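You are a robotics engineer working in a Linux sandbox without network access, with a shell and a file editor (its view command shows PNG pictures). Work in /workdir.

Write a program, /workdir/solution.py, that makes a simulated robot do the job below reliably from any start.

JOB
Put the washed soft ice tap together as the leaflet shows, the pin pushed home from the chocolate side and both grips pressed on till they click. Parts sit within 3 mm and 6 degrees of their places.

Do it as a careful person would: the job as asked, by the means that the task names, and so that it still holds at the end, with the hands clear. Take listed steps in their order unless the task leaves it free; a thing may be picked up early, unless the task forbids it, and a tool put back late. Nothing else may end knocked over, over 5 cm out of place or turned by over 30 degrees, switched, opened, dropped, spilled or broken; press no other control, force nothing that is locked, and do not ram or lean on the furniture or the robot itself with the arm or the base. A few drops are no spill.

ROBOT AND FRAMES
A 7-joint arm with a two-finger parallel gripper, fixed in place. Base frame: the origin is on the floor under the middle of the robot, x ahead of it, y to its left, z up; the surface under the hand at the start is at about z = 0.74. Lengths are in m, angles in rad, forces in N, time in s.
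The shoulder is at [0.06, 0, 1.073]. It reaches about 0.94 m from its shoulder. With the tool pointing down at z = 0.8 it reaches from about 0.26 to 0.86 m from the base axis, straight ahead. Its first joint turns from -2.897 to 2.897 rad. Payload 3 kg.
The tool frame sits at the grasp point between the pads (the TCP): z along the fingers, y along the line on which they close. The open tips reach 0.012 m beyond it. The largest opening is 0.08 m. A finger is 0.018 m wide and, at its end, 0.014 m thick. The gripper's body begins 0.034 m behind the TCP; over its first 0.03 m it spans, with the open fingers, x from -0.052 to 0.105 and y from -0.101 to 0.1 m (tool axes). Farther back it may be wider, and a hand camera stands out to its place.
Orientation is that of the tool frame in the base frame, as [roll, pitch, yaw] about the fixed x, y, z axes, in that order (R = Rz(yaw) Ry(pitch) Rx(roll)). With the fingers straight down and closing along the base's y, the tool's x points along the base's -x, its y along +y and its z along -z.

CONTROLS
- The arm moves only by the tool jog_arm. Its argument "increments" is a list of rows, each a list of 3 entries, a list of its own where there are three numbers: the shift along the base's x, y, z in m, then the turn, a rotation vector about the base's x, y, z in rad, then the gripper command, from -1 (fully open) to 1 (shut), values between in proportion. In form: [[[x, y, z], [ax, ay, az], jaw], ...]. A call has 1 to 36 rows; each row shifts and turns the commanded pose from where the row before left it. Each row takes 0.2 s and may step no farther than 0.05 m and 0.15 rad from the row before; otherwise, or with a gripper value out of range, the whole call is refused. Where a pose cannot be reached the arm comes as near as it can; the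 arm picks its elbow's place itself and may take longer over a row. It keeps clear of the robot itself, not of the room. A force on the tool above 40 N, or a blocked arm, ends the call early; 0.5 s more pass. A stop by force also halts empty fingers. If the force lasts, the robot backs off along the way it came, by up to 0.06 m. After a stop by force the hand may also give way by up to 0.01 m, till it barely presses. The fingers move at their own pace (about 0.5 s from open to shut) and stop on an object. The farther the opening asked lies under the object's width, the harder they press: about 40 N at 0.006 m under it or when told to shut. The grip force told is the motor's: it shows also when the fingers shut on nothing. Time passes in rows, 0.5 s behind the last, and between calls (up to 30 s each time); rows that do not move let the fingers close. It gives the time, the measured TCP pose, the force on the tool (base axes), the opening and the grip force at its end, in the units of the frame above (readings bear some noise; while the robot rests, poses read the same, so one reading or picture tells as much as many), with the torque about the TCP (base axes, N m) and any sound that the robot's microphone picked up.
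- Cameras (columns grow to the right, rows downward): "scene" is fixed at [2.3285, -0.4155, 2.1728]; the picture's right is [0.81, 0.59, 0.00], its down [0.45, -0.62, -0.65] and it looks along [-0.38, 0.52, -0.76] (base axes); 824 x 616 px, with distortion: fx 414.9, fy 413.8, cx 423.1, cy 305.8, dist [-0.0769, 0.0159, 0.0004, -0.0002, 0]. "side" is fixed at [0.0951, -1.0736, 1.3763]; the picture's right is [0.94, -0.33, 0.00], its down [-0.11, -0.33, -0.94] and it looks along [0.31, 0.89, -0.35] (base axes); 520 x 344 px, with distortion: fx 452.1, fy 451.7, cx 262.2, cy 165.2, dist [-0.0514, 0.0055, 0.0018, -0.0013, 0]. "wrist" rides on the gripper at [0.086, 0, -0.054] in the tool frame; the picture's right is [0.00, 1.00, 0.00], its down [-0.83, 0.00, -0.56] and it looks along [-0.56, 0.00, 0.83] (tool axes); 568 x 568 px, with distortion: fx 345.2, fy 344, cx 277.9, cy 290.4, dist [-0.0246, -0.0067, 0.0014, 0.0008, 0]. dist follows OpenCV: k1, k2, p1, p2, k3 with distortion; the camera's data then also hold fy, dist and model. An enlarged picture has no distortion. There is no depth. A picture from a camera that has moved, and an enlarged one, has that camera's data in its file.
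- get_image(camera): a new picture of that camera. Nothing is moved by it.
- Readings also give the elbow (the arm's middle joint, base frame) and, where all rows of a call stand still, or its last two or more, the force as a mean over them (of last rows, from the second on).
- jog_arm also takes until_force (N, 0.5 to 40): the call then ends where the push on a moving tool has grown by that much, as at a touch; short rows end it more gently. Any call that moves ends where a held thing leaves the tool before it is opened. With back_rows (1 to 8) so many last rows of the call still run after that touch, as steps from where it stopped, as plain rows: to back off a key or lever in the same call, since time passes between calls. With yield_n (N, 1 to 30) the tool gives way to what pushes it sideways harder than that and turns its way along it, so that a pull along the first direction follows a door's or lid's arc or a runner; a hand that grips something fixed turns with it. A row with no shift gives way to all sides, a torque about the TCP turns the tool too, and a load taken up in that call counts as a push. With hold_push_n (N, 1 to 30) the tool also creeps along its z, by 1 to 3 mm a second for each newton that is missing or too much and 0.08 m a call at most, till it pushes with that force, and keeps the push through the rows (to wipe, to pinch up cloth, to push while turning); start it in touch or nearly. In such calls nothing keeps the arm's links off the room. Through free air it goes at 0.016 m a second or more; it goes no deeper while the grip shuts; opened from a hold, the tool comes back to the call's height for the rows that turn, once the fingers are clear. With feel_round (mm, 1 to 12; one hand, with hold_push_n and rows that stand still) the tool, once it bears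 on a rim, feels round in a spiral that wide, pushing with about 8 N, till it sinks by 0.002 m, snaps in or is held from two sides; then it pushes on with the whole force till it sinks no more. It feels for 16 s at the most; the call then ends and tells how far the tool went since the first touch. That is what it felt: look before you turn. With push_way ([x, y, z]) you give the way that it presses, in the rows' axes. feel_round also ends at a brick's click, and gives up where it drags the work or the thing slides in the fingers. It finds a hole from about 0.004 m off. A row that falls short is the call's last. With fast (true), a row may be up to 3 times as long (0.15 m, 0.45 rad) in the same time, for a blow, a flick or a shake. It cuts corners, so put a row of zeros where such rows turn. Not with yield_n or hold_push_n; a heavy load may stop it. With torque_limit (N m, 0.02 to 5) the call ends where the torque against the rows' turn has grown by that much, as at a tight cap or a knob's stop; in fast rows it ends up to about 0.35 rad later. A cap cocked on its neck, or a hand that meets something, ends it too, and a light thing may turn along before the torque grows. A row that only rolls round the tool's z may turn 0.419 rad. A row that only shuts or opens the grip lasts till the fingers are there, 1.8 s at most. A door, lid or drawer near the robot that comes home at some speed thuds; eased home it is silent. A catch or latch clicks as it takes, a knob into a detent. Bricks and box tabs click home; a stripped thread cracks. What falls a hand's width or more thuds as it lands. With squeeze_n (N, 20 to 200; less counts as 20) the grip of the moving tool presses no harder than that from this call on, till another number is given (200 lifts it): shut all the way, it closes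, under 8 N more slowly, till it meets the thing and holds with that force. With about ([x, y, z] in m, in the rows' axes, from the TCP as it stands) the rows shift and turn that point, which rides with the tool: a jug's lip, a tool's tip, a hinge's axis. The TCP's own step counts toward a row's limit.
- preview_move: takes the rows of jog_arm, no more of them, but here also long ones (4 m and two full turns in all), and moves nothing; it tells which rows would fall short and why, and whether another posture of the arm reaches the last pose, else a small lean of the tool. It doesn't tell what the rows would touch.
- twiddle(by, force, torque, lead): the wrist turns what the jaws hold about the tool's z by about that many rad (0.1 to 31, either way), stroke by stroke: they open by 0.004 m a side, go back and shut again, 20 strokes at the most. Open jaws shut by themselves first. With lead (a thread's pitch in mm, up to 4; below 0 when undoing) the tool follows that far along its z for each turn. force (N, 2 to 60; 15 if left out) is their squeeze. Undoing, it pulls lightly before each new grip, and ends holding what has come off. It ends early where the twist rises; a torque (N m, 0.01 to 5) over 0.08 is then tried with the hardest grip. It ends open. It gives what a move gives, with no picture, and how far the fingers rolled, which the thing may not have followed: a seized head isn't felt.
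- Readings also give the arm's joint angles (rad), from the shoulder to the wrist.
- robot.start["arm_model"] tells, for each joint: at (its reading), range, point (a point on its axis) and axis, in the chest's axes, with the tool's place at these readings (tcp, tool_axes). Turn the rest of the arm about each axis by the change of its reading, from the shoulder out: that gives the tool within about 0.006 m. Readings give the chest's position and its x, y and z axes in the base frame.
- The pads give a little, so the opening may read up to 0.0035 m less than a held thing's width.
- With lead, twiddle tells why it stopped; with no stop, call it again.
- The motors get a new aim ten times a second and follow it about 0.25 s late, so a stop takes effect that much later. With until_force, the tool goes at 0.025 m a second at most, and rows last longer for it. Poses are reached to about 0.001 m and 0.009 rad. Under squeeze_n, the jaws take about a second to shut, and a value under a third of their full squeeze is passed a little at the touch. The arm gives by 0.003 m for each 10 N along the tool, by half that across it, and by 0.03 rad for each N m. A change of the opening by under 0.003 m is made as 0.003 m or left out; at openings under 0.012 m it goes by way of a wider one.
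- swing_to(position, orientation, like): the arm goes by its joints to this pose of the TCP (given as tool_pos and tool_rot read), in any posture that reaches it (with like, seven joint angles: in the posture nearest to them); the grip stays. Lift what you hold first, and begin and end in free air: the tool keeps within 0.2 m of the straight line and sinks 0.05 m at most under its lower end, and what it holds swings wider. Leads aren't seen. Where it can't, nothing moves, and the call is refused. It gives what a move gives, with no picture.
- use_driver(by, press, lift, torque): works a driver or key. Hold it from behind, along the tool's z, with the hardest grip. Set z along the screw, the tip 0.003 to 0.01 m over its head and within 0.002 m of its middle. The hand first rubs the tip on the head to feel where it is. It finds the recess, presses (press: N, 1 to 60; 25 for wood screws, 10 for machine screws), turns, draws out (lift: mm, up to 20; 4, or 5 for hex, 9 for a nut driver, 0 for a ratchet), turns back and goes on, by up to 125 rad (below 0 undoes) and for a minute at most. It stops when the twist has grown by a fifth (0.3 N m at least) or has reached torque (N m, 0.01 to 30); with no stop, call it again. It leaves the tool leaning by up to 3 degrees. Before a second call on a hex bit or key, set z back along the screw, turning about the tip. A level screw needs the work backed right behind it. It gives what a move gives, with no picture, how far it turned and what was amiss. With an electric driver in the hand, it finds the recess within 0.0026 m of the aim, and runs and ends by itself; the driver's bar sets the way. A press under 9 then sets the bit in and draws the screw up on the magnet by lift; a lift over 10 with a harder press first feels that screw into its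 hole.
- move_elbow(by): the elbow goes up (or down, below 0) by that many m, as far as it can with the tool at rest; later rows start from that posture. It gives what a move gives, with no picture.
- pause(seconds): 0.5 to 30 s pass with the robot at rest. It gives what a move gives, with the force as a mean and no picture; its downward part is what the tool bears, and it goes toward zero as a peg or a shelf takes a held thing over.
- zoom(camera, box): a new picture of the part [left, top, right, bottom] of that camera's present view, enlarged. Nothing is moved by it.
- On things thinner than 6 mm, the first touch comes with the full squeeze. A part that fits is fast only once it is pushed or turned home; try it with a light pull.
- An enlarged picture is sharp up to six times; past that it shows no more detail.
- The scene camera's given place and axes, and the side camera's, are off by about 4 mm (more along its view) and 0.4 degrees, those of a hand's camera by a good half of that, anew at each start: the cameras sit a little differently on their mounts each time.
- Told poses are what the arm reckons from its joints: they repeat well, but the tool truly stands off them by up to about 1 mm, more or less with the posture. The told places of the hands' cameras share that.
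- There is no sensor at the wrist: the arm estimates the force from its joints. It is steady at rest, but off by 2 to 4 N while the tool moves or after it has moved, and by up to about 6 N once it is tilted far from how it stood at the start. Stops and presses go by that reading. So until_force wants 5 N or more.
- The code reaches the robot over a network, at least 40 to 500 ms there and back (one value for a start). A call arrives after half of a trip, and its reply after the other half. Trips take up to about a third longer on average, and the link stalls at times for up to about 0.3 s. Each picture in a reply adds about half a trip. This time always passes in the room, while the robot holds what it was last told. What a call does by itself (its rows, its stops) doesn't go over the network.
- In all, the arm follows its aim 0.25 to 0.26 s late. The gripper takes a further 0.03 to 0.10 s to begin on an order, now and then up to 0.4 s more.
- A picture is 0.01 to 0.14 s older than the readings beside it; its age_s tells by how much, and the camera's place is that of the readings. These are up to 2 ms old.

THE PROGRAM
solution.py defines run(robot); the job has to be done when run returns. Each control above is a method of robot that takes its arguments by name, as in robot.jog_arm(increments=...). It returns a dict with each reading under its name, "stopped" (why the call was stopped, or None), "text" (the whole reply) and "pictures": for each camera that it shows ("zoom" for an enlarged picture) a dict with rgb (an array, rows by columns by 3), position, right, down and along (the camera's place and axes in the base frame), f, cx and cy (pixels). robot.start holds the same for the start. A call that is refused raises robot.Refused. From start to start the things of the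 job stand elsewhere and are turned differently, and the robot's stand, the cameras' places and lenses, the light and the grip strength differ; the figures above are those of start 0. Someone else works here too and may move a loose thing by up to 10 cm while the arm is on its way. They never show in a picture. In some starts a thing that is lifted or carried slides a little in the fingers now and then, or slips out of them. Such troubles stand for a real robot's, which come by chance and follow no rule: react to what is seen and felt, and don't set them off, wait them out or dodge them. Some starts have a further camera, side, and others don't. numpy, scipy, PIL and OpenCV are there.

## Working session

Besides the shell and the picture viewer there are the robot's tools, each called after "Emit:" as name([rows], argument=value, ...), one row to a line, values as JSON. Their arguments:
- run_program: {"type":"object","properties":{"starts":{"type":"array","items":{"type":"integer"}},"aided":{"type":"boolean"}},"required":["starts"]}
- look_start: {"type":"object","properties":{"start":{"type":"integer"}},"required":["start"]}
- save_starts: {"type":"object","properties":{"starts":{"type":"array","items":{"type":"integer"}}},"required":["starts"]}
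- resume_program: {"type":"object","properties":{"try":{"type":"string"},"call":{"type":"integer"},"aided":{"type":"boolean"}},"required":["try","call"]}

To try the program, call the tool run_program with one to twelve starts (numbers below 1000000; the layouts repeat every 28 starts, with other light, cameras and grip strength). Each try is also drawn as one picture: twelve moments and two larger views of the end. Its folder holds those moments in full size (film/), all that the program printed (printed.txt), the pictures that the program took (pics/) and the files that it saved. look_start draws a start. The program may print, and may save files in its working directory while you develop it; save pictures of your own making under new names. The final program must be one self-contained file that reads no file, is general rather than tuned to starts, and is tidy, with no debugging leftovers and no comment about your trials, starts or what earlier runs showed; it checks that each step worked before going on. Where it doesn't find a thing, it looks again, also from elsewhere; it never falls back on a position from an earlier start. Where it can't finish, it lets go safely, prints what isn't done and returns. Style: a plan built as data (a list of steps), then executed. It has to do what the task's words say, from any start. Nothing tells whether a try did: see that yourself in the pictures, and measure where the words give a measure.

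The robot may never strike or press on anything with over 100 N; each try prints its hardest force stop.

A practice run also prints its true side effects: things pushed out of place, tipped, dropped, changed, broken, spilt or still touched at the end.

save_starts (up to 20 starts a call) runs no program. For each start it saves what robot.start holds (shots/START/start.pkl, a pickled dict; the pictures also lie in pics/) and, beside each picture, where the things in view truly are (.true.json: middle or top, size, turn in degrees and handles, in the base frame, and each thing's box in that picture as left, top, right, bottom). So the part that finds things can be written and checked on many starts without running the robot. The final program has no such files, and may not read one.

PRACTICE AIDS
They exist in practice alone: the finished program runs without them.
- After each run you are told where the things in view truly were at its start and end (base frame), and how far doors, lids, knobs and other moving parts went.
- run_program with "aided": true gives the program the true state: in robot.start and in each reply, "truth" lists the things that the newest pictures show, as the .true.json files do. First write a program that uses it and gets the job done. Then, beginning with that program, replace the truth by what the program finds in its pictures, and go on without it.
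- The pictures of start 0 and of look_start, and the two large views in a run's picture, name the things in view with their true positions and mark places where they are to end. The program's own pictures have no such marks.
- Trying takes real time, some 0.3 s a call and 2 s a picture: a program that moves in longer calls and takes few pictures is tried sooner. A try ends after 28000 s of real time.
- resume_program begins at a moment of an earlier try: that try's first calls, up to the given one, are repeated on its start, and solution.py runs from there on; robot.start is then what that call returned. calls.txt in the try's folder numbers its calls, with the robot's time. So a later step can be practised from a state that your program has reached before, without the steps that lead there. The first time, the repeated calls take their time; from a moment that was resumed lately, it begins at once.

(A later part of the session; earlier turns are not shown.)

View /workdir/v/a.png

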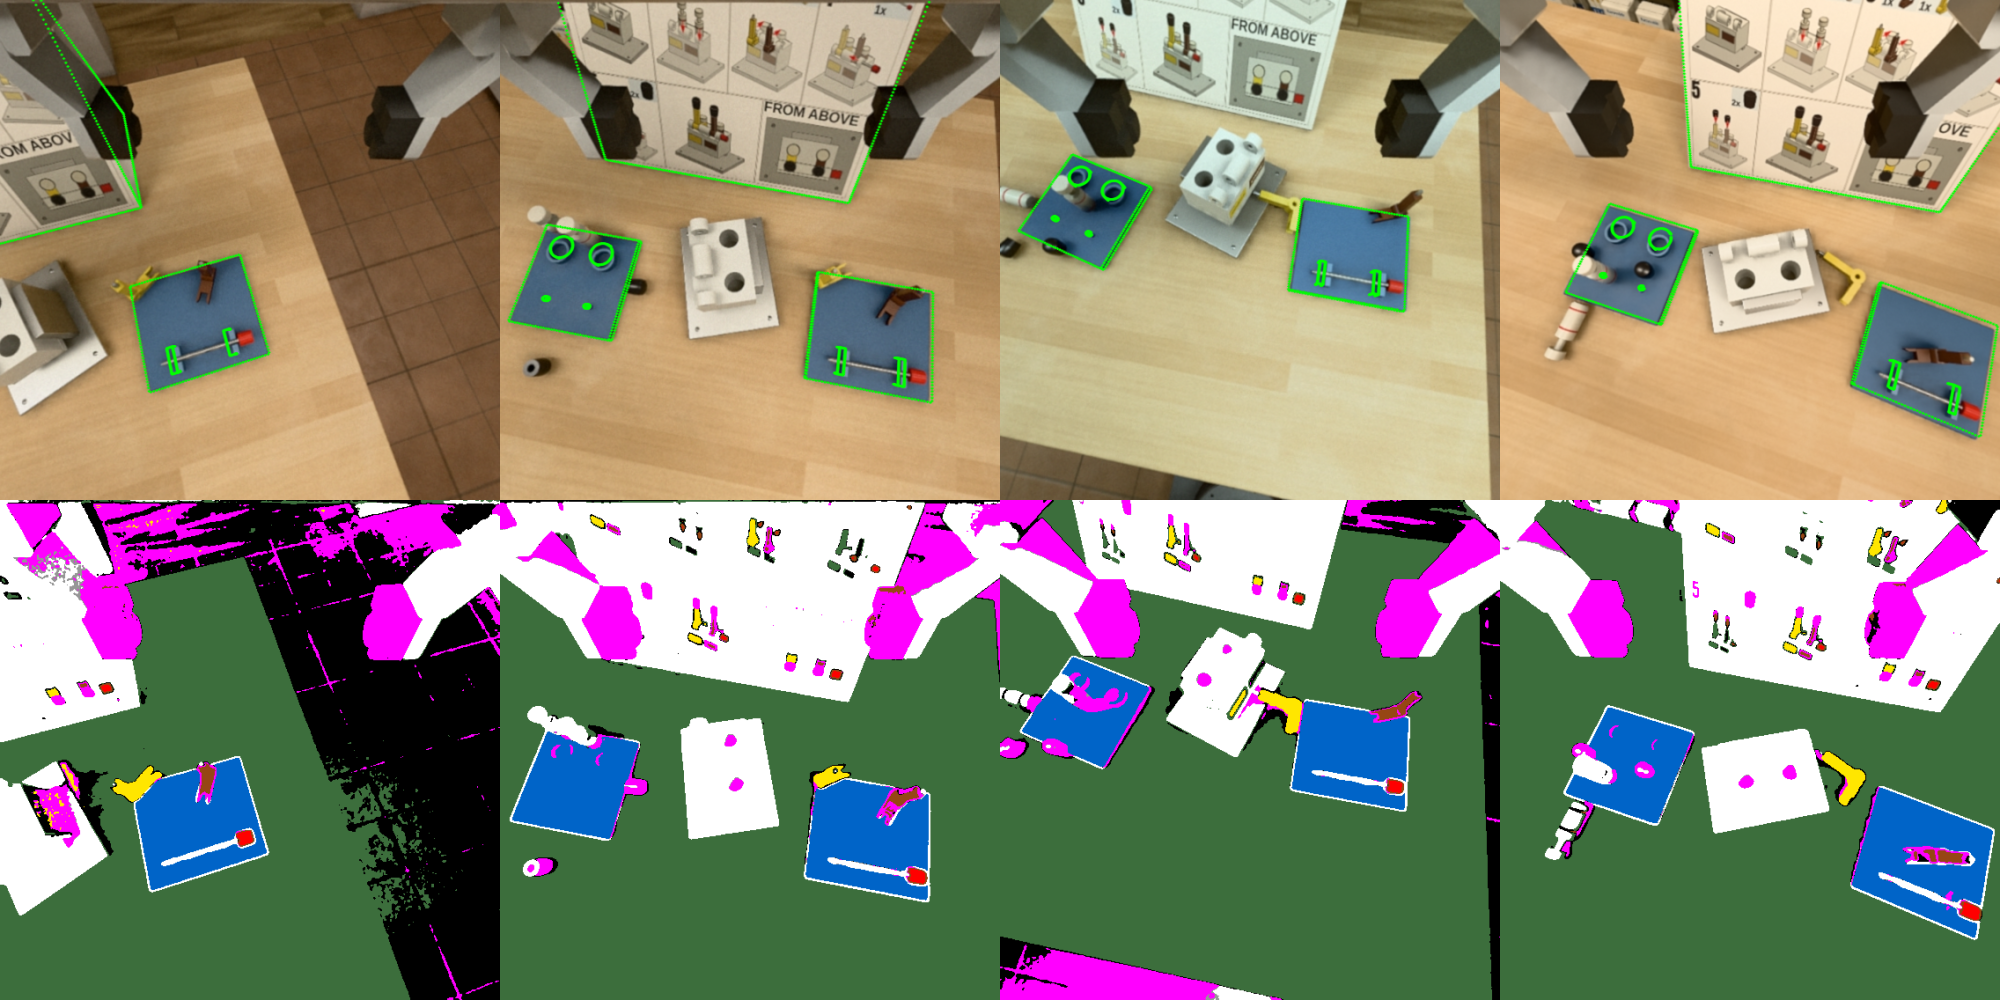

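```bash
cd /workdir; ls; wc -l src/*.py; cat src/a_geom.py
```

```text
base.py
base2.py
corr0.pkl
dev.py
dimfit.py
mont.py
pics
runs
shots
solution.py
src
start0
summ.py
summ.txt
t1.py
t2.py
t3.py
t4.py
t5.py
v
  160 src/a_geom.py
  164 src/b_model.py
   94 src/c_parts.py
  216 src/d_fit.py
  634 total
import itertools
from dataclasses import dataclass, field
from functools import cached_property

import cv2
import numpy as np
from scipy.spatial import ConvexHull
from scipy.spatial.transform import Rotation

# ---------------------------------------------------------------- geometry

MM = 0.001
X, Y, Z = np.eye(3)


def unit(v):
    v = np.asarray(v, float)
    return v / np.maximum(np.linalg.norm(v, axis=-1, keepdims=True), 1e-12)


def turn(vector):
    return Rotation.from_rotvec(vector).as_matrix()


def turn_vector(matrix):
    return Rotation.from_matrix(matrix).as_rotvec()


def angle(a, b):
    return np.arccos(np.clip(np.sum(unit(a) * unit(b), -1), -1, 1))


def pose(rotation=np.eye(3), place=(0, 0, 0)):
    matrix = np.eye(4)
    matrix[:3, :3], matrix[:3, 3] = rotation, place
    return matrix


def shift(vector):
    return pose(place=vector)


def spin(axis, degrees):
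    return pose(turn(np.asarray(axis) * np.radians(degrees)))


def inverse(matrix):
    return np.linalg.inv(matrix)


def apply(matrix, points):
    return np.asarray(points) @ matrix[:3, :3].T + matrix[:3, 3]


def frame(z, y, place):
    """The pose with this z axis whose y axis comes nearest to the given one."""
    z = unit(z)
    x = unit(np.cross(y, z))
    return pose(np.column_stack([x, np.cross(z, x), z]), place)


def heading(radians):
    return np.array([np.cos(radians), np.sin(radians), 0.0])


def nudge(matrix, step):
    """Shift a pose by step[:3] and turn it about its own origin by step[3:], in the outer axes."""
    return pose(turn(step[3:]) @ matrix[:3, :3], matrix[:3, 3] + step[:3])


def difference(to, start):
    """The step with which nudge takes start to the other pose."""
    return np.r_[to[:3, 3] - start[:3, 3], turn_vector(to[:3, :3] @ start[:3, :3].T)]


def between(start, end, count):
    """So many evenly spaced poses after start, up to end."""
    step = difference(end, start)
    return [nudge(start, step * k / count) for k in range(1, count + 1)]


class Kinematics:
    """Forward and inverse kinematics of the arm, for many postures at once."""

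    REST = np.array([0.0, 0.0, 0.0, 2.0, 0.0, 1.1, -0.8])

    def __init__(self, start):
        model = start["arm_model"]
        chest = pose(np.array(start["chest axes"]).T, start["chest position"])
        self.zero = np.array(model["at"])
        self.low, self.high = np.array(model["range"]).T
        self.points = apply(chest, model["point"])
        self.axes = unit(np.array(model["axis"]) @ chest[:3, :3].T)
        axes = np.array(model["tool_axes"])
        self.tool = chest @ frame(axes[2], axes[1], model["tcp"])
        self.shoulder = self.points[1]
        self.cross = np.array([np.cross(np.eye(3), axis) for axis in self.axes])

    def forward(self, joints):
        """Tool poses, and for each joint a point on its axis and the axis."""
        change = np.atleast_2d(joints) - self.zero
        count = len(change)
        rotation, place = np.tile(np.eye(3), (count, 1, 1)), np.zeros((count, 3))
        points, axes = np.empty((count, 7, 3)), np.empty((count, 7, 3))
        for j, cross in enumerate(self.cross):
            points[:, j], axes[:, j] = rotation @ self.points[j] + place, rotation @ self.axes[j]
            by = change[:, j, None, None]
            rotation = rotation @ (np.eye(3) + np.sin(by) * cross + (1 - np.cos(by)) * (cross @ cross))
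            place = points[:, j] - rotation @ self.points[j]
        tools = np.tile(np.eye(4), (count, 1, 1))
        tools[:, :3, :3] = rotation @ self.tool[:3, :3]
        tools[:, :3, 3] = rotation @ self.tool[:3, 3] + place
        return tools, points, axes

    def margin(self, joints):
        """How far the postures keep from the joints' ends and from a stretched elbow, in rad."""
        ends = np.minimum(joints - self.low, self.high - joints).min(-1)
        return np.minimum(ends, joints[..., 3] - 0.5)

    def solve(self, targets, seeds, settle=0.0, rounds=30):
        """Postures near the seeds that reach the targets; settle draws them away from the joints' ends."""
        targets, joints = np.asarray(targets), np.array(seeds, float)
        middle, half = (self.high + self.low) / 2, (self.high - self.low) / 2
        for k in range(rounds + 1):
            tools, points, axes = self.forward(joints)
            twist = turn_vector(targets[:, :3, :3] @ tools[:, :3, :3].transpose(0, 2, 1))
            error = np.concatenate([targets[:, :3, 3] - tools[:, :3, 3], 0.3 * twist], 1)
            if k == rounds:
                return joints, np.linalg.norm(error, axis=1) < 0.5 * MM
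            jacobian = np.concatenate([np.cross(axes, tools[:, None, :3, 3] - points), 0.3 * axes], 2)
            wish = -((joints - middle) / half) ** 7 * 3
            wish[:, 2] -= 0.5 * joints[:, 2]
            wish = np.clip(wish, -0.6, 0.6) * (settle if k < rounds - 8 else 0.0)
            error -= np.einsum("nji,nj->ni", jacobian, wish)
            normal = jacobian.transpose(0, 2, 1) @ jacobian + 2e-4 * np.eye(6)
            step = (jacobian @ np.linalg.solve(normal, error[..., None]))[..., 0] + wish
            step *= np.minimum(1, 0.5 / np.abs(step).max(1, keepdims=True).clip(1e-9))
            joints = np.clip(joints + step, self.low + 0.01, self.high - 0.01)

    def postures(self, targets):
        """For each target the handiest elbow-up posture, and its margin (below 0: out of reach)."""
        targets = np.asarray(targets)
        wrist = targets[:, :3, 3] - 0.2 * targets[:, :3, 2] - self.shoulder
        bearing = np.arctan2(wrist[:, 1], wrist[:, 0])
        best, best_margin = np.zeros((len(targets), 7)), np.full(len(targets), -1.0)
        for wrist_roll, wrist_bend in ((0.0, 1.1), (1.3, 1.0), (-1.3, 1.0)):
            todo = np.flatnonzero(best_margin < 0.25)
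            if not len(todo):
                break
            seeds = np.tile(self.REST, (len(todo), 1))
            seeds[:, 0], seeds[:, 4], seeds[:, 5] = bearing[todo], wrist_roll, wrist_bend
            tools = self.forward(seeds)[0]
            wanted = targets[todo, :3, 0]
            seeds[:, 6] += np.arctan2(np.sum(wanted * tools[:, :3, 1], 1), np.sum(wanted * tools[:, :3, 0], 1))
            seeds[:, 6] = seeds[:, 6].clip(self.low[6] + 0.2, self.high[6] - 0.2)
            joints, reached = self.solve(targets[todo], seeds, settle=0.5)
            margin = np.where(reached & (np.abs(joints[:, 2]) < 1.3), self.margin(joints), -1.0)
            better = margin > best_margin[todo] + 0.03
            best[todo[better]], best_margin[todo[better]] = joints[better], margin[better]
        return best, best_margin
```

```bash
cd /workdir; cat src/b_model.py src/c_parts.py
```

```text
# ---------------------------------------------------------------- shapes

WHITE, STEEL, YELLOW, BROWN, BLACK, RED, BLUE, WOOD, PLAIN = range(9)


class Solid:
    """A convex piece of one colour: its corners, its bounding planes and points along its edges."""

    def __init__(self, points, colour):
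        points = np.asarray(points, float) * MM
        hull = ConvexHull(points)
        self.colour = colour
        self.corners = points[hull.vertices]
        self.triangles, self.normals = points[hull.simplices], hull.equations[:, :3]
        self.planes = hull.equations[np.unique(hull.equations.round(5), axis=0, return_index=True)[1]]
        self.middle = (self.corners.min(0) + self.corners.max(0)) / 2
        self.radius = np.linalg.norm(self.corners - self.middle, axis=1).max()
        spacing = np.clip(self.radius / 20, 1.0 * MM, 4 * MM)
        edges = []
        for face, neighbours in enumerate(hull.neighbors):
            for corner, other in enumerate(neighbours):
                first, second = self.normals[[face, other]]
                if other > face and first @ second < 0.9999:
                    a, b = points[np.delete(hull.simplices[face], corner)]
                    kind = CREASE if first @ second < 0.8 else SMOOTH
                    edges.append(edge_samples(a, b, first, second, kind, colour, spacing))
        self.edges = np.vstack(edges)

    def surface(self, spacing):
        """Evenly strewn points on the faces, as rows of place, normal and colour."""
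        a, b, c = self.triangles.transpose(1, 0, 2)
        areas = np.cumsum(np.linalg.norm(np.cross(b - a, c - a), axis=1) / 2)
        k = np.arange(int(areas[-1] / spacing ** 2)) + 0.5
        face = np.searchsorted(areas, k * spacing ** 2)
        u, v = (k * 0.7548777) % 1, (k * 0.5698403) % 1
        u, v = np.where(u + v > 1, 1 - u, u)[:, None], np.where(u + v > 1, 1 - v, v)[:, None]
        points = a[face] + u * (b - a)[face] + v * (c - a)[face]
        return np.column_stack([points, self.normals[face], np.full(len(k), self.colour)])

    def hides(self, eye, points):
        """Which of the points lie behind this piece or inside it, seen from the eye."""
        rays, way = points - eye, self.middle - eye
        near = way @ way - (rays @ way) ** 2 / np.sum(rays * rays, 1) < self.radius ** 2
        hidden = np.zeros(len(points), bool)
        if near.any():
            slope = rays[near] @ self.planes[:, :3].T
            slope[np.abs(slope) < 1e-12] = 1e-12
            cut = -(self.planes[:, :3] @ eye + self.planes[:, 3] + 0.08 * MM) / slope
            enter, leave = np.where(slope < 0, cut, 0).max(1), np.where(slope > 0, cut, 1).min(1)
            hidden[near] = np.maximum(enter, 0) < np.minimum(leave, 1)
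        return hidden

    def distance(self, points):
        """A lower bound of the points' distance from the piece; below 0 inside it."""
        return (points @ self.planes[:, :3].T + self.planes[:, 3]).max(-1)


SMOOTH, CREASE, PAINTED = range(3)


def edge_samples(a, b, first, second, kind, colour, spacing=1.2 * MM):
    """Rows of a point on an edge, its way, the two faces' normals, its kind and its colour.

    For a painted line the second normal is the way out of the paint.
    """
    count = max(1, round(np.linalg.norm(b - a) / spacing))
    points = a + np.outer((np.arange(count) + 0.5) / count, b - a)
    return np.hstack([points, np.tile(np.r_[unit(b - a), first, second, kind, colour], (count, 1))])


def ring(radius, height, sides=40):
    t = np.arange(sides) * 2 * np.pi / sides
    return np.column_stack([radius * np.cos(t), radius * np.sin(t), np.full(sides, float(height))])


def along_x(points):
    return np.asarray(points)[:, [2, 0, 1]]


def lathe(profile, sides=40):
    """The points of a body turned about z, from (radius, height) pairs."""
    return np.vstack([ring(radius, height, sides) for radius, height in profile])


def box(xs, ys, zs):
    return np.array(list(itertools.product(xs, ys, zs)), float)


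def rounded_box(xs, ys, zs, radius):
    inner = box(*[(low + radius, high - radius) for low, high in (xs, ys, zs)])
    ball = lathe([(np.cos(t), np.sin(t)) for t in np.radians([-90, -60, -30, 0, 30, 60, 90])], 12)
    return (inner[:, None] + radius * ball).reshape(-1, 3)


def mark(outline, colour, normal=None, out=None):
    """The border of a patch on a flat face with this normal, or of a band round a barrel that ends this way."""
    outline = np.asarray(outline, float) * MM
    rows = []
    for a, b in zip(outline, np.roll(outline, -1, 0)):
        radial = unit((a + b) / 2 - outline.mean(0))
        rows.append(edge_samples(a, b, *((radial, out) if normal is None else (normal, radial)), PAINTED, colour))
    return np.vstack(rows)


class Shape:
    """A thing's model: convex pieces, the lines that a camera sees on them, and points on their skin.

    Patches recolour the skin inside them; rough pieces only hide things and stand in the way.
    """

    def __init__(self, solids, marks=(), patches=(), rough=(), spacing=2.5):
        self.solids, self.patches = [*solids, *rough], list(patches)
        self.corners = np.vstack([solid.corners for solid in self.solids])
        self.middle = (self.corners.min(0) + self.corners.max(0)) / 2
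        self.radius = np.linalg.norm(self.corners - self.middle, axis=1).max()
        self.edges = np.vstack([*(solid.edges[self.bare(solid, solid.edges)] for solid in solids), *marks])
        skins = [solid.surface(spacing * MM) for solid in self.solids]
        self.skin = np.vstack([skin[self.bare(solid, skin)] for solid, skin in zip(self.solids, skins)])
        self.skin_area = (spacing * MM) ** 2
        for patch in patches:
            self.skin[patch.distance(self.skin[:, :3]) < 0, 6] = patch.colour
        creases = [solid.edges[solid.edges[:, 12] == CREASE, :3] for solid in self.solids]
        cloud = np.vstack([*creases, self.skin[:, :3]])
        self.cloud = cloud[np.unique((cloud / (1.4 * spacing * MM)).round(), axis=0, return_index=True)[1]]

    def bare(self, solid, rows):
        """Which of a piece's points lie in no other piece."""
        outside = [other.distance(rows[:, :3]) > 0.05 * MM for other in self.solids if other is not solid]
        return np.all(outside, 0) if outside else np.ones(len(rows), bool)

    def hides(self, at, eye, points):
        local = inverse(at)
        eye, points = apply(local, eye), apply(local, points)
        return np.any([solid.hides(eye, points) for solid in self.solids], 0)

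    def shown(self, at, eye, points, blockers):
        free = ~self.hides(at, eye, points)
        for shape, place in blockers:
            free[free] = ~shape.hides(place, eye, points[free])
        return free

    def lines(self, at, eye, blockers=()):
        """The edge points that show from the eye: places, ways, the way out of their colour, that colour."""
        sight = unit(apply(inverse(at), eye) - self.edges[:, :3])
        first, second = np.sum(self.edges[:, 6:9] * sight, 1), np.sum(self.edges[:, 9:12] * sight, 1)
        kind = self.edges[:, 12]
        painted = (kind == PAINTED) & (first > 0.25)
        outline = (kind != PAINTED) & (first * second < 0)
        shows = painted | outline | ((kind == CREASE) & (np.minimum(first, second) > 0.15))
        shows[shows] = self.shown(at, eye, apply(at, self.edges[shows, :3]), blockers)
        edges = self.edges[shows]
        out = edges[:, 9:12] * (painted | outline)[shows, None] + edges[:, 6:9] * outline[shows, None]
        return apply(at, edges[:, :3]), edges[:, 3:6] @ at[:3, :3].T, out @ at[:3, :3].T, edges[:, 13].astype(int)

    def face(self, at, eye, blockers=(), most=250):
        """The skin that shows from the eye: places, the area that each stands for as seen, and colours."""
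        facing = np.sum(self.skin[:, 3:6] * unit(apply(inverse(at), eye) - self.skin[:, :3]), 1)
        total = np.cumsum(np.maximum(facing, 0))
        chosen = np.searchsorted(total, (np.arange(most) + 0.5) * total[-1] / most)
        points = apply(at, self.skin[chosen, :3])
        free = self.shown(at, eye, points, blockers)
        return points[free], total[-1] * self.skin_area / most, self.skin[chosen[free], 6].astype(int)


# ---------------------------------------------------------------- the things on the table (sizes in mm)

PLATE_TOP, DECK = 10, 97
PIVOT_Y, PIVOT_Z = -21.5, 108.2
BORE_X, BORE_Y = 28, 12.5
BLOCK_HALF = 52
STEM_TOP = 57


def valve_shape():
    """Origin under the foot, z toward the head."""
    return Shape([Solid(lathe([(9.5, 0), (12, 3.9), (12, 50.7)]), WHITE),
                  Solid(lathe([(4.9, 49), (4.9, 69)], 24), WHITE),
                  Solid(lathe([(12, 67), (12, 78)]), WHITE)],
                 [mark(ring(12.05, height), RED, out=way * Z)
                  for height, way in ((9.2, -1), (11.5, 1), (37.1, -1), (39.4, 1))])


def lever_shape(colour):
    """Origin in the hub, x along the pin, y toward the fork, z along the stem."""
    prong = ((5.7, 27), (9, 27), (9, 43), (7.7, 43), (5.7, 38.5))
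    return Shape([Solid(along_x(lathe([(11, -9), (11, 9)])), colour),
                  Solid(rounded_box((-7, 7), (-6, 6), (5, STEM_TOP), 1.7), colour),
                  Solid(box((-9, 9), (5, 28.4), (-11, -0.2)), colour),
                  *[Solid([(side * x, y, z) for x, y in prong for z in (-11, -0.2)], colour) for side in (-1, 1)],
                  Solid(lathe([(3.5, 55), (3.5, 64.8), (2.4, 67)], 24), STEEL)],
                 [mark(along_x(ring(4.9, side * 9)), PLAIN, side * X) for side in (-1, 1)])


def pin_shape():
    """Origin under the head, z toward the tip."""
    return Shape([Solid(lathe([(8, -20), (9, -19), (9, -1), (8, 0)]), RED),
                  Solid(lathe([(3, -1), (3, 102), (1.2, 109)], 24), STEEL)], spacing=2)


def grip_shape():
    """Origin in the mouth of the hole, z toward the dome."""
    return Shape([Solid(lathe([(10.4, 0), (11.9, 11.2), (12.4, 19.9), (11, 25), (4.6, 28)]), BLACK)],
                 [mark(ring(5.35, 0), PLAIN, -Z)], spacing=2)


def block_shape():
    """Origin under the plate's middle, x toward the chocolate side, y toward the back."""
    front = -37.5
    solids = [Solid(box((-BLOCK_HALF, BLOCK_HALF), (front, 35.3), (37.8, DECK)), WHITE)]
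    marks, patches = [], []
    pivot = np.array([0, PIVOT_Y, PIVOT_Z])
    for low, high in ((-BLOCK_HALF, -37.7), (-18.3, 18.3), (37.7, BLOCK_HALF)):
        solids.append(Solid(along_x(lathe([(11, low), (11, high)])) + pivot, WHITE))
        marks += [mark(along_x(ring(4.85, x)) + pivot, PLAIN, way) for x, way in ((low, -X), (high, X))]
    for side, colour in ((-1, YELLOW), (1, BROWN)):
        bore = np.array([side * BORE_X, BORE_Y, DECK])
        marks.append(mark(ring(12.4, 0) + bore, PLAIN, Z))
        patches.append(Solid(lathe([(12.4, -1), (12.4, 1)], 16) + bore, BLACK))
        label = [(side * x, front, z) for x, z in ((5, 61), (49, 61), (49, 83.2), (5, 83.2))]
        marks.append(mark(label, colour, -Y))
        patches.append(Solid(box((side * 5, side * 49), (front - 1, front + 1), (61, 83.2)), colour))
    solids.append(Solid(box((-35.2, 35.2), (35.3, 47), (PLATE_TOP, 90.5)), STEEL))
    return Shape(solids, marks, patches, [Solid(box((-85, 85), (-65, 65), (0, PLATE_TOP)), STEEL)], spacing=4)


def valve_board_shape():
    seats = [Solid(lathe([(16.5, 5), (16.5, 22)], 24) + (x, 42, 0), BLUE) for x in (-31, 31)]
    pegs = [Solid(lathe([(3, 5), (3, 17)], 8) + (x, -35, 0), BLUE) for x in (-31, 31)]
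    return Shape([Solid(box((-75, 75), (-75, 75), (0, 10)), BLUE), *seats, *pegs], spacing=5)


def lever_board_shape():
    cradles = [Solid(box((x - 4, x + 4), (-61, -27), (5, 24)), BLUE) for x in (-43, 37)]
    return Shape([Solid(box((-85, 85), (-75, 75), (0, 10)), BLUE), *cradles], spacing=5)


def leaflet_shape():
    """Origin under the middle of the stand, whose printed face looks along -y."""
    return Shape([Solid([(x, y, z) for x in (-210, 210) for y, z in ((-96.5, 0), (96.5, 0), (38, 265))], WHITE)],
                 spacing=9)


def finger_pieces(side, opening, grown=0.0):
    """One finger in the tool's frame: the tip with the pad, and the shank that leans outward from it."""
    def piece(sections):
        return [(x * (half + grown), side * (opening / 2 / MM + y), z)
                for z, half, inner, outer in sections for x in (-1, 1) for y in (inner - grown, outer + grown)]
    return [piece([(11.5 + grown, 9, 0, 14), (-8 - grown, 9.5, 0, 15)]),
            piece([(-8, 9.5, 3, 15), (-24, 10.5, 11, 26), (-40, 10.5, 2, 26)])]


def fingers_shape(opening):
    """What the hand's camera sees of the hand, a little enlarged."""
    pieces = [piece for side in (-1, 1) for piece in finger_pieces(side, opening, 0.8)]
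    pieces.append(box((-21, 21), (-102, 102), (-60, -33)))
    return Shape([Solid(piece, PLAIN) for piece in pieces], spacing=20)
```

```bash
cd /workdir; cat src/d_fit.py dev.py base.py base2.py mont.py
```

```text
# ---------------------------------------------------------------- pictures and model fitting


class View:
    """A picture without distortion, with the camera's pose as told and as calibrated."""

    def __init__(self, picture, correction=np.eye(4), tint=(0.2, 0.33)):
        self.rgb = np.ascontiguousarray(picture["rgb"])
        self.f, self.centre = picture["f"], np.array([picture["cx"], picture["cy"]])
        if "dist" in picture:
            lens = np.array([[self.f, 0, self.centre[0]], [0, picture["fy"], self.centre[1]], [0, 0, 1]])
            ideal = np.array([[self.f, 0, self.centre[0]], [0, self.f, self.centre[1]], [0, 0, 1]])
            maps = cv2.initUndistortRectifyMap(lens, np.array(picture["dist"], float), None, ideal,
                                               self.rgb.shape[1::-1], cv2.CV_32FC1)
            self.rgb = cv2.remap(self.rgb, *maps, cv2.INTER_LINEAR, borderMode=cv2.BORDER_REPLICATE)
        self.told = frame(picture["along"], picture["down"], picture["position"])
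        self.pose = self.told @ correction
        self.size = np.array(self.rgb.shape[1::-1])
        self.blockers = []
        self.tint = tint
        self.smooth = {}

    @property
    def eye(self):
        return self.pose[:3, 3]

    def depth(self, points):
        return (points - self.eye) @ self.pose[:3, 2]

    def project(self, points):
        local = (np.asarray(points) - self.eye) @ self.pose[:3, :3]
        return self.centre + self.f * local[..., :2] / np.maximum(local[..., 2:], 1e-3)

    def contains(self, pixels, border=2):
        return np.all((pixels >= border) & (pixels <= self.size - 1 - border), -1)

    def rays(self, pixels):
        flat = (np.asarray(pixels) - self.centre) / self.f
        return np.concatenate([flat, np.ones_like(flat[..., :1])], -1) @ self.pose[:3, :3].T

    def on_level(self, pixels, height):
        rays = self.rays(pixels)
        return self.eye + rays * ((height - self.eye[2]) / np.minimum(rays[..., 2:], -1e-3))

    def tones(self, blur):
        """The picture on a scale that shows edges in the dark as well, smoothed."""
        blur = max(0.8, round(blur * 2) / 2)
        if blur not in self.smooth:
            self.smooth[blur] = cv2.GaussianBlur(np.log(self.rgb.astype(np.float32) + 25), (0, 0), blur)
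        return self.smooth[blur]

    @cached_property
    def hues(self):
        """Per pixel: red over green, green over blue, and brightness against the whole picture, as logs."""
        red, green, blue = np.log(cv2.GaussianBlur(self.rgb.astype(np.float32), (0, 0), 0.8) + 4).transpose(2, 0, 1)
        return red - green, green - blue, green - np.percentile(green, 65)

    @cached_property
    def colours(self):
        """For each colour, how well each pixel has it, from 0 to 1. Hues count from that of the table."""
        warm, rich, light = self.hues[0] - self.tint[0], self.hues[1] - self.tint[1], self.hues[2]
        maps = np.zeros((PLAIN + 1, *light.shape), np.float32)
        maps[BLUE] = ramp(warm, -0.28, -0.42) * ramp(rich, -0.25, -0.4)
        maps[RED] = ramp(warm, 0.65, 0.95) * ramp(light + warm, -1.0, -0.6)
        maps[YELLOW] = ramp(rich - 2.5 * np.maximum(warm, 0), 0.15, 0.35) * ramp(warm, -0.35, -0.2) * ramp(light, -1.6, -1.1)
        maps[BROWN] = ramp(warm - 0.25 * np.maximum(rich, 0), 0.1, 0.22) * ramp(light, -0.2, -0.5) * (1 - maps[RED])
        maps[BLACK] = ramp(light + 0.5 * maps[BLUE], -0.55, -0.9) * ramp(warm, 0.4, 0.2)
        maps[BLACK] *= 1 - ramp(warm, -0.4, -0.6) * ramp(rich, -0.25, -0.1)
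        pale = ramp(rich + warm, -0.12, -0.24) * (1 - maps[BLUE]) * ramp(warm, -0.6, -0.45)
        maps[WHITE] = np.maximum(pale * ramp(light, -1.1, -0.7), maps[RED])
        maps[STEEL] = np.maximum(pale, 0.5 * maps[BLACK])
        maps[WOOD] = ramp(np.abs(warm), 0.11, 0.07) * ramp(np.abs(rich), 0.18, 0.12) * ramp(light, -0.55, -0.4)
        return maps

    def cover(self, solids, at, grown):
        """The pixels that these pieces cover, with a border of so many m."""
        covered = np.zeros(self.size[::-1], np.uint8)
        for solid in solids:
            corners = apply(at, solid.corners)
            depth = self.depth(corners)
            if depth.max() > 0.01:
                outline = cv2.convexHull(self.project(corners).clip(-2e4, 2e4).astype(np.int32))
                cv2.fillConvexPoly(covered, outline, 1)
                border = int(min(2 * grown * self.f / max(depth.mean(), 0.03), 100))
                cv2.polylines(covered, [outline], True, 1, border + 1)
        return covered > 0


def ramp(values, none, full):
    return np.clip((values - none) / (full - none), 0, 1)


def sample(image, pixels):
    pixels = pixels.astype(np.float32)
    return cv2.remap(image, pixels[..., 0], pixels[..., 1], cv2.INTER_LINEAR, borderMode=cv2.BORDER_REPLICATE)


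@dataclass
class Match:
    """Model edge points in one view, and how far across the edge the picture has each, in m."""
    points: np.ndarray
    across: np.ndarray
    offset: np.ndarray
    weight: np.ndarray


def match_edges(view, shape, at, reach, blockers=()):
    """Search the picture for the model's edges, so far to either side of them."""
    points, ways, out, colours = shape.lines(at, view.eye, [*view.blockers, *blockers])
    pixels = view.project(points)
    tangent = view.project(points + 0.1 * MM * ways) - pixels
    scale = view.f / np.maximum(view.depth(points), 0.01)
    keep = view.contains(pixels, 4) & (np.linalg.norm(tangent, axis=1) > 0.03 * MM * scale)
    if keep.sum() < 8:
        return None
    points, pixels, tangent, scale = points[keep], pixels[keep], unit(tangent[keep]), scale[keep]
    out, colours = view.project(points + 0.1 * MM * out[keep]) - pixels, colours[keep]
    normal = tangent[:, ::-1] * (1, -1)
    normal *= np.where(np.sum(normal * out, 1) < 0, -1, 1)[:, None]
    span = max(reach * np.median(scale), 3.0)
    stride = max(span / 14, 0.7)
    steps = np.arange(-int(span / stride) - 2, int(span / stride) + 3) * stride
    image = view.tones(0.8 * stride)
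    line = pixels[:, None] + steps[:, None] * normal[:, None]
    side = max(1.5, 0.35 * MM * np.median(scale))
    profile = sum(sample(image, line + k * side * tangent[:, None]) for k in (-1, 0, 1)) / 3
    slope = np.linalg.norm(profile[:, 2:] - profile[:, :-2], axis=2)
    before, here, after, steps = slope[:, :-2], slope[:, 1:-1], slope[:, 2:], steps[2:-2]
    peaks = (here >= before) & (here > after)
    merit = peaks * np.sqrt(np.minimum(here, 0.5)) * np.exp(-0.5 * (steps / (0.7 * span)) ** 2)
    beside = max(0.7 * MM * np.median(scale), 2.0) * normal[:, None]
    for colour in set(colours) - {PLAIN, STEEL}:
        rows = (colours == colour) & out.any(1)
        if rows.any():
            inner, outer = (sample(view.colours[colour], line[rows, 2:-2] + k * beside[rows]) for k in (-1, 1))
            merit[rows] *= 0.35 + np.maximum(inner - outer, -0.25)
    pick = np.arange(len(points)), merit.argmax(1)
    bend = np.minimum(before[pick] - 2 * here[pick] + after[pick], -1e-6)
    found = steps[pick[1]] + stride * np.clip(0.5 * (before[pick] - after[pick]) / bend, -0.5, 0.5)
    weight = peaks[pick] * np.clip((here[pick] - 0.015) / 0.06, 0, 1)
    slant = np.sum(normal * (pixels - view.centre), 1) / view.f
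    across = np.column_stack([normal, -slant]) @ view.pose[:3, :3].T
    return Match(points, across, found / scale, weight)


def robust(residual, width):
    return np.clip(1 - (residual / width) ** 2, 0, 1) ** 2


def motion_rows(match, about):
    """How the matched points' offsets change as the thing shifts and turns about a point."""
    return np.hstack([match.across, np.cross(match.points - about, match.across)])


def solve_step(rows, offset, weight, reach, stiffness, pull):
    """The robust least-squares step, held by a spring of this stiffness that is stretched by pull."""
    step = np.zeros(rows.shape[1])
    for width in (1.5, 1.0, 0.7, 0.5):
        trust = weight * robust(offset - rows @ step, max(width * reach, 0.25 * MM))
        step = np.linalg.solve(rows.T @ (rows * trust[:, None]) + stiffness,
                               rows.T @ (trust * offset) + stiffness @ pull)
    return step


def spring(places=(10, 10, 10), degrees=(20, 20, 20), axes=np.eye(3)):
    """The stiffness that stands for a pose known within so many mm and degrees, along the given axes."""
    both = np.kron(np.eye(2), axes)
    return both @ np.diag((0.8 * MM / np.r_[np.array(places) * MM, np.radians(degrees)]) ** 2) @ both.T


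def fit(views, shape, at, reaches, stiffness=None, about=None, blockers=()):
    """The pose near the given one that lays the model's edges on those of the pictures."""
    stiffness = spring() if stiffness is None else stiffness
    pivot = shift(shape.middle if about is None else apply(inverse(at), about))
    first = now = at @ pivot
    for reach in np.array(reaches) * MM:
        matches = [match_edges(view, shape, now @ inverse(pivot), reach, blockers) for view in views]
        matches = [match for match in matches if match is not None]
        if not matches:
            break
        rows = np.vstack([motion_rows(match, now[:3, 3]) for match in matches])
        offset = np.concatenate([match.offset for match in matches])
        weight = np.concatenate([match.weight for match in matches])
        now = nudge(now, solve_step(rows, offset, weight, reach, stiffness, difference(first, now)))
    return now @ inverse(pivot)


def agreement(views, shape, at, tolerance=0.5, blockers=()):
    """The share of the model's edges that the pictures show within so many mm."""
    matches = [match_edges(view, shape, at, 2.5 * tolerance * MM, blockers) for view in views]
    hits = [match.weight * robust(match.offset, 2 * tolerance * MM) for match in matches if match is not None]
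    return float(np.concatenate(hits).mean()) if hits else 0.0


def calibrate(views, shape, at, correction, reaches):
    """Fit a thing's pose together with the hand camera's true place on its mount."""
    stiffness = np.zeros((12, 12))
    stiffness[:6, :6], stiffness[6:, 6:] = spring(), spring((0.3, 0.3, 0.3), (0.04, 0.04, 0.04))
    for reach in np.array(reaches) * MM:
        rows, offset, weight = [], [], []
        for view in views:
            view.pose = view.told @ correction
            match = match_edges(view, shape, at, reach)
            if match is not None:
                mount = -motion_rows(match, view.eye) @ np.kron(np.eye(2), view.told[:3, :3])
                rows.append(np.hstack([motion_rows(match, at[:3, 3]), mount]))
                offset.append(match.offset)
                weight.append(match.weight)
        pull = np.r_[np.zeros(6), difference(np.eye(4), correction)]
        step = solve_step(np.vstack(rows), np.concatenate(offset), np.concatenate(weight), reach, stiffness, pull)
        at, correction = nudge(at, step[:6]), nudge(correction, step[6:])
    for view in views:
        view.pose = view.told @ correction
    return at, correction
import glob,json,pickle,time,sys,os
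for _f in sorted(glob.glob('/workdir/src/[a-y]_*.py')): exec(compile(open(_f).read(),_f,'exec'))
from mont import mont
np.set_printoptions(precision=2,suppress=True,linewidth=200)
def loadpic(f):
    d=json.load(open(f[:-4]+'.json')); d['rgb']=cv2.imread(f)[:,:,::-1].copy(); return d
def overlay(view,things,scale=1,flip=True,col=(0,255,0)):
    im=cv2.resize(view.rgb[:,:,::-1],None,fx=scale,fy=scale,interpolation=cv2.INTER_CUBIC).copy()
    for shape,at in things:
        p,w,o,c=shape.lines(at,view.eye,view.blockers)
        for u in (view.project(p)+0.5)*scale-0.5:
            if abs(u).max()<5000: cv2.circle(im,(int(round(u[0]*16)),int(round(u[1]*16))),14,col,-1,cv2.LINE_AA,4)
    return im[::-1,::-1].copy() if flip else im
def tpose(c,yaw,mid): return shift(c)@spin(Z,yaw)@shift(-np.array(mid))

PAL=np.array([(255,255,255),(150,150,150),(0,230,255),(20,70,150),(255,0,255),(0,0,255),(200,100,0),(60,110,60),(0,0,0)],np.uint8)
def classim(v,flip=True):
    c=v.colours.copy(); c[STEEL]*=0.8; c[RED]*=1.1; c[PLAIN]=0.5; im=PAL[c.argmax(0)]
    return im[::-1,::-1].copy() if flip else im
import numpy as np, cv2, pickle, time
from scipy.spatial.transform import Rotation as Rot
def rpy(r): return Rot.from_euler('xyz', r).as_matrix()
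def rv(v): return Rot.from_rotvec(v).as_matrix()
def Rz(a): return rv([0,0,a])
DOWN=np.array([[-1.,0,0],[0,1,0],[0,0,-1]])
class Arm:
    def __init__(s,robot):
        s.r=robot; s.last=robot.start; s.jaw=-1
        s.p=np.array(s.last['tool_pos']); s.R=rpy(s.last['tool_rot'])
    def upd(s,o):
        s.last=o; s.p=np.array(o['tool_pos']); s.R=rpy(o['tool_rot']); return o
    def rows(s,p,R,step=0.045,ang=0.14):
        d=np.array(p)-s.p; w=Rot.from_matrix(R@s.R.T).as_rotvec()
        n=int(max(1,np.ceil(np.linalg.norm(d)/step),np.ceil(np.linalg.norm(w)/ang)))
        return [[list(map(float,d/n)),list(map(float,w/n)),s.jaw] for _ in range(n)]
    def go(s,p,R=None,step=0.045,ang=0.14,**k):
        R=s.R if R is None else R
        rows=s.rows(p,R,step,ang)
        while rows:
            o=s.upd(s.r.jog_arm(increments=rows[:36],**k)); rows=rows[36:]
            if o['stopped']: print('STOP',o['text']); break
        return o
    def look(s,target,dist,yaw,tilt):
        """camera looks at target; yaw: heading of view; tilt: angle of view from vertical"""
        R=Rz(yaw)@rv([0,-(tilt-np.radians(34.1)),0])@DOWN
        al=R@np.array([-0.561,0,0.8275]); c=np.array(target)-al*dist
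        return s.go(c-R@np.array([0.086,0,-0.054]),R)
def proj(pic,P):
    d=np.atleast_2d(P)-pic['position']; z=d@pic['along']
    return np.stack([pic['cx']+pic['f']*(d@pic['right'])/z, pic['cy']+pic.get('fy',pic['f'])*(d@pic['down'])/z],-1)
def zoom_at(a,target,half):
    """enlarged picture round a point; half: half the width seen, in m"""
    c=a.p+a.R@np.array([0.086,0,-0.054])
    pic=dict(position=c,right=a.R@np.array([0,1.,0]),down=a.R@np.array([-0.8275,0,-0.5614]),along=a.R@np.array([-0.5614,0,0.8275]),f=345.,cx=280,cy=287)
    u,v=proj(pic,target)[0]; h=345*half/((np.array(target)-c)@pic['along'])
    return a.r.zoom(camera='wrist',box=[int(u-h),int(v-h),int(u+h),int(v+h)])
CAM=pose(np.array([[0,1.,0],[-0.8275,0,-0.5614],[-0.5614,0,0.8275]]).T,[0.086,0,-0.054])
def view_pose(target,dist,yaw,tilt):
    al=-Z*np.cos(np.radians(tilt))+heading(np.radians(yaw))*np.sin(np.radians(tilt))
    down=Z*np.sin(np.radians(tilt))+heading(np.radians(yaw))*np.cos(np.radians(tilt))
    return frame(al,down,np.array(target)-al*dist)@inverse(CAM)
def swing(robot,K,T):
    q,m=K.postures([T])
    if m[0]<0: print('no ik'); return None
    o=robot.swing_to(position=T[:3,3].tolist(),orientation=Rotation.from_matrix(T[:3,:3]).as_euler('xyz').tolist(),like=q[0].tolist())
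    M=pose(Rotation.from_euler('xyz',o['tool_rot']).as_matrix(),o['tool_pos'])
    print(o['time_s'],o['stopped'],np.round(q[0],2),o['joint angles'],np.round(difference(M,T)*1000,1),o['force'])
    return o
def zoomat(robot,T,target,half):
    p=apply(inverse(T@CAM),target); u,v=280+345*p[0]/p[2],287+345*p[1]/p[2]; h=max(345*half/p[2],30)
    return robot.zoom(camera='wrist',box=[int(u-h),int(v-h),int(u+h),int(v+h)])
def tour(robot,L):
    K=Kinematics(robot.start)
    for B,yaw,tilt,d,half in L:
        T=view_pose(B,d,yaw,tilt)
        if swing(robot,K,shift([0,0,max(0,1.0-T[2,3])])@T) is None: continue
        o=swing(robot,K,T)
        if o is None: continue
        zoomat(robot,T,B,half)
        swing(robot,K,shift([0,0,max(0.01,1.0-T[2,3])])@T)
import sys,cv2,numpy as np
def mont(files,out,cols,size=None,labels=None):
    ims=[cv2.imread(f) if isinstance(f,str) else f for f in files]
    if size: ims=[cv2.resize(i,size,interpolation=cv2.INTER_AREA if i.shape[1]>size[0] else cv2.INTER_CUBIC) for i in ims]
    h=max(i.shape[0] for i in ims); w=max(i.shape[1] for i in ims)
    rows=(len(ims)+cols-1)//cols
    M=np.zeros((rows*h,cols*w,3),np.uint8)
    for k,i in enumerate(ims):
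        i=i.copy()
        if labels: cv2.putText(i,str(labels[k]),(5,20),0,0.6,(0,255,0),2)
        M[k//cols*h:k//cols*h+i.shape[0],k%cols*w:k%cols*w+i.shape[1]]=i
    cv2.imwrite(out,M)
if __name__=='__main__':
    mont(sys.argv[3:],sys.argv[1],int(sys.argv[2]))
```

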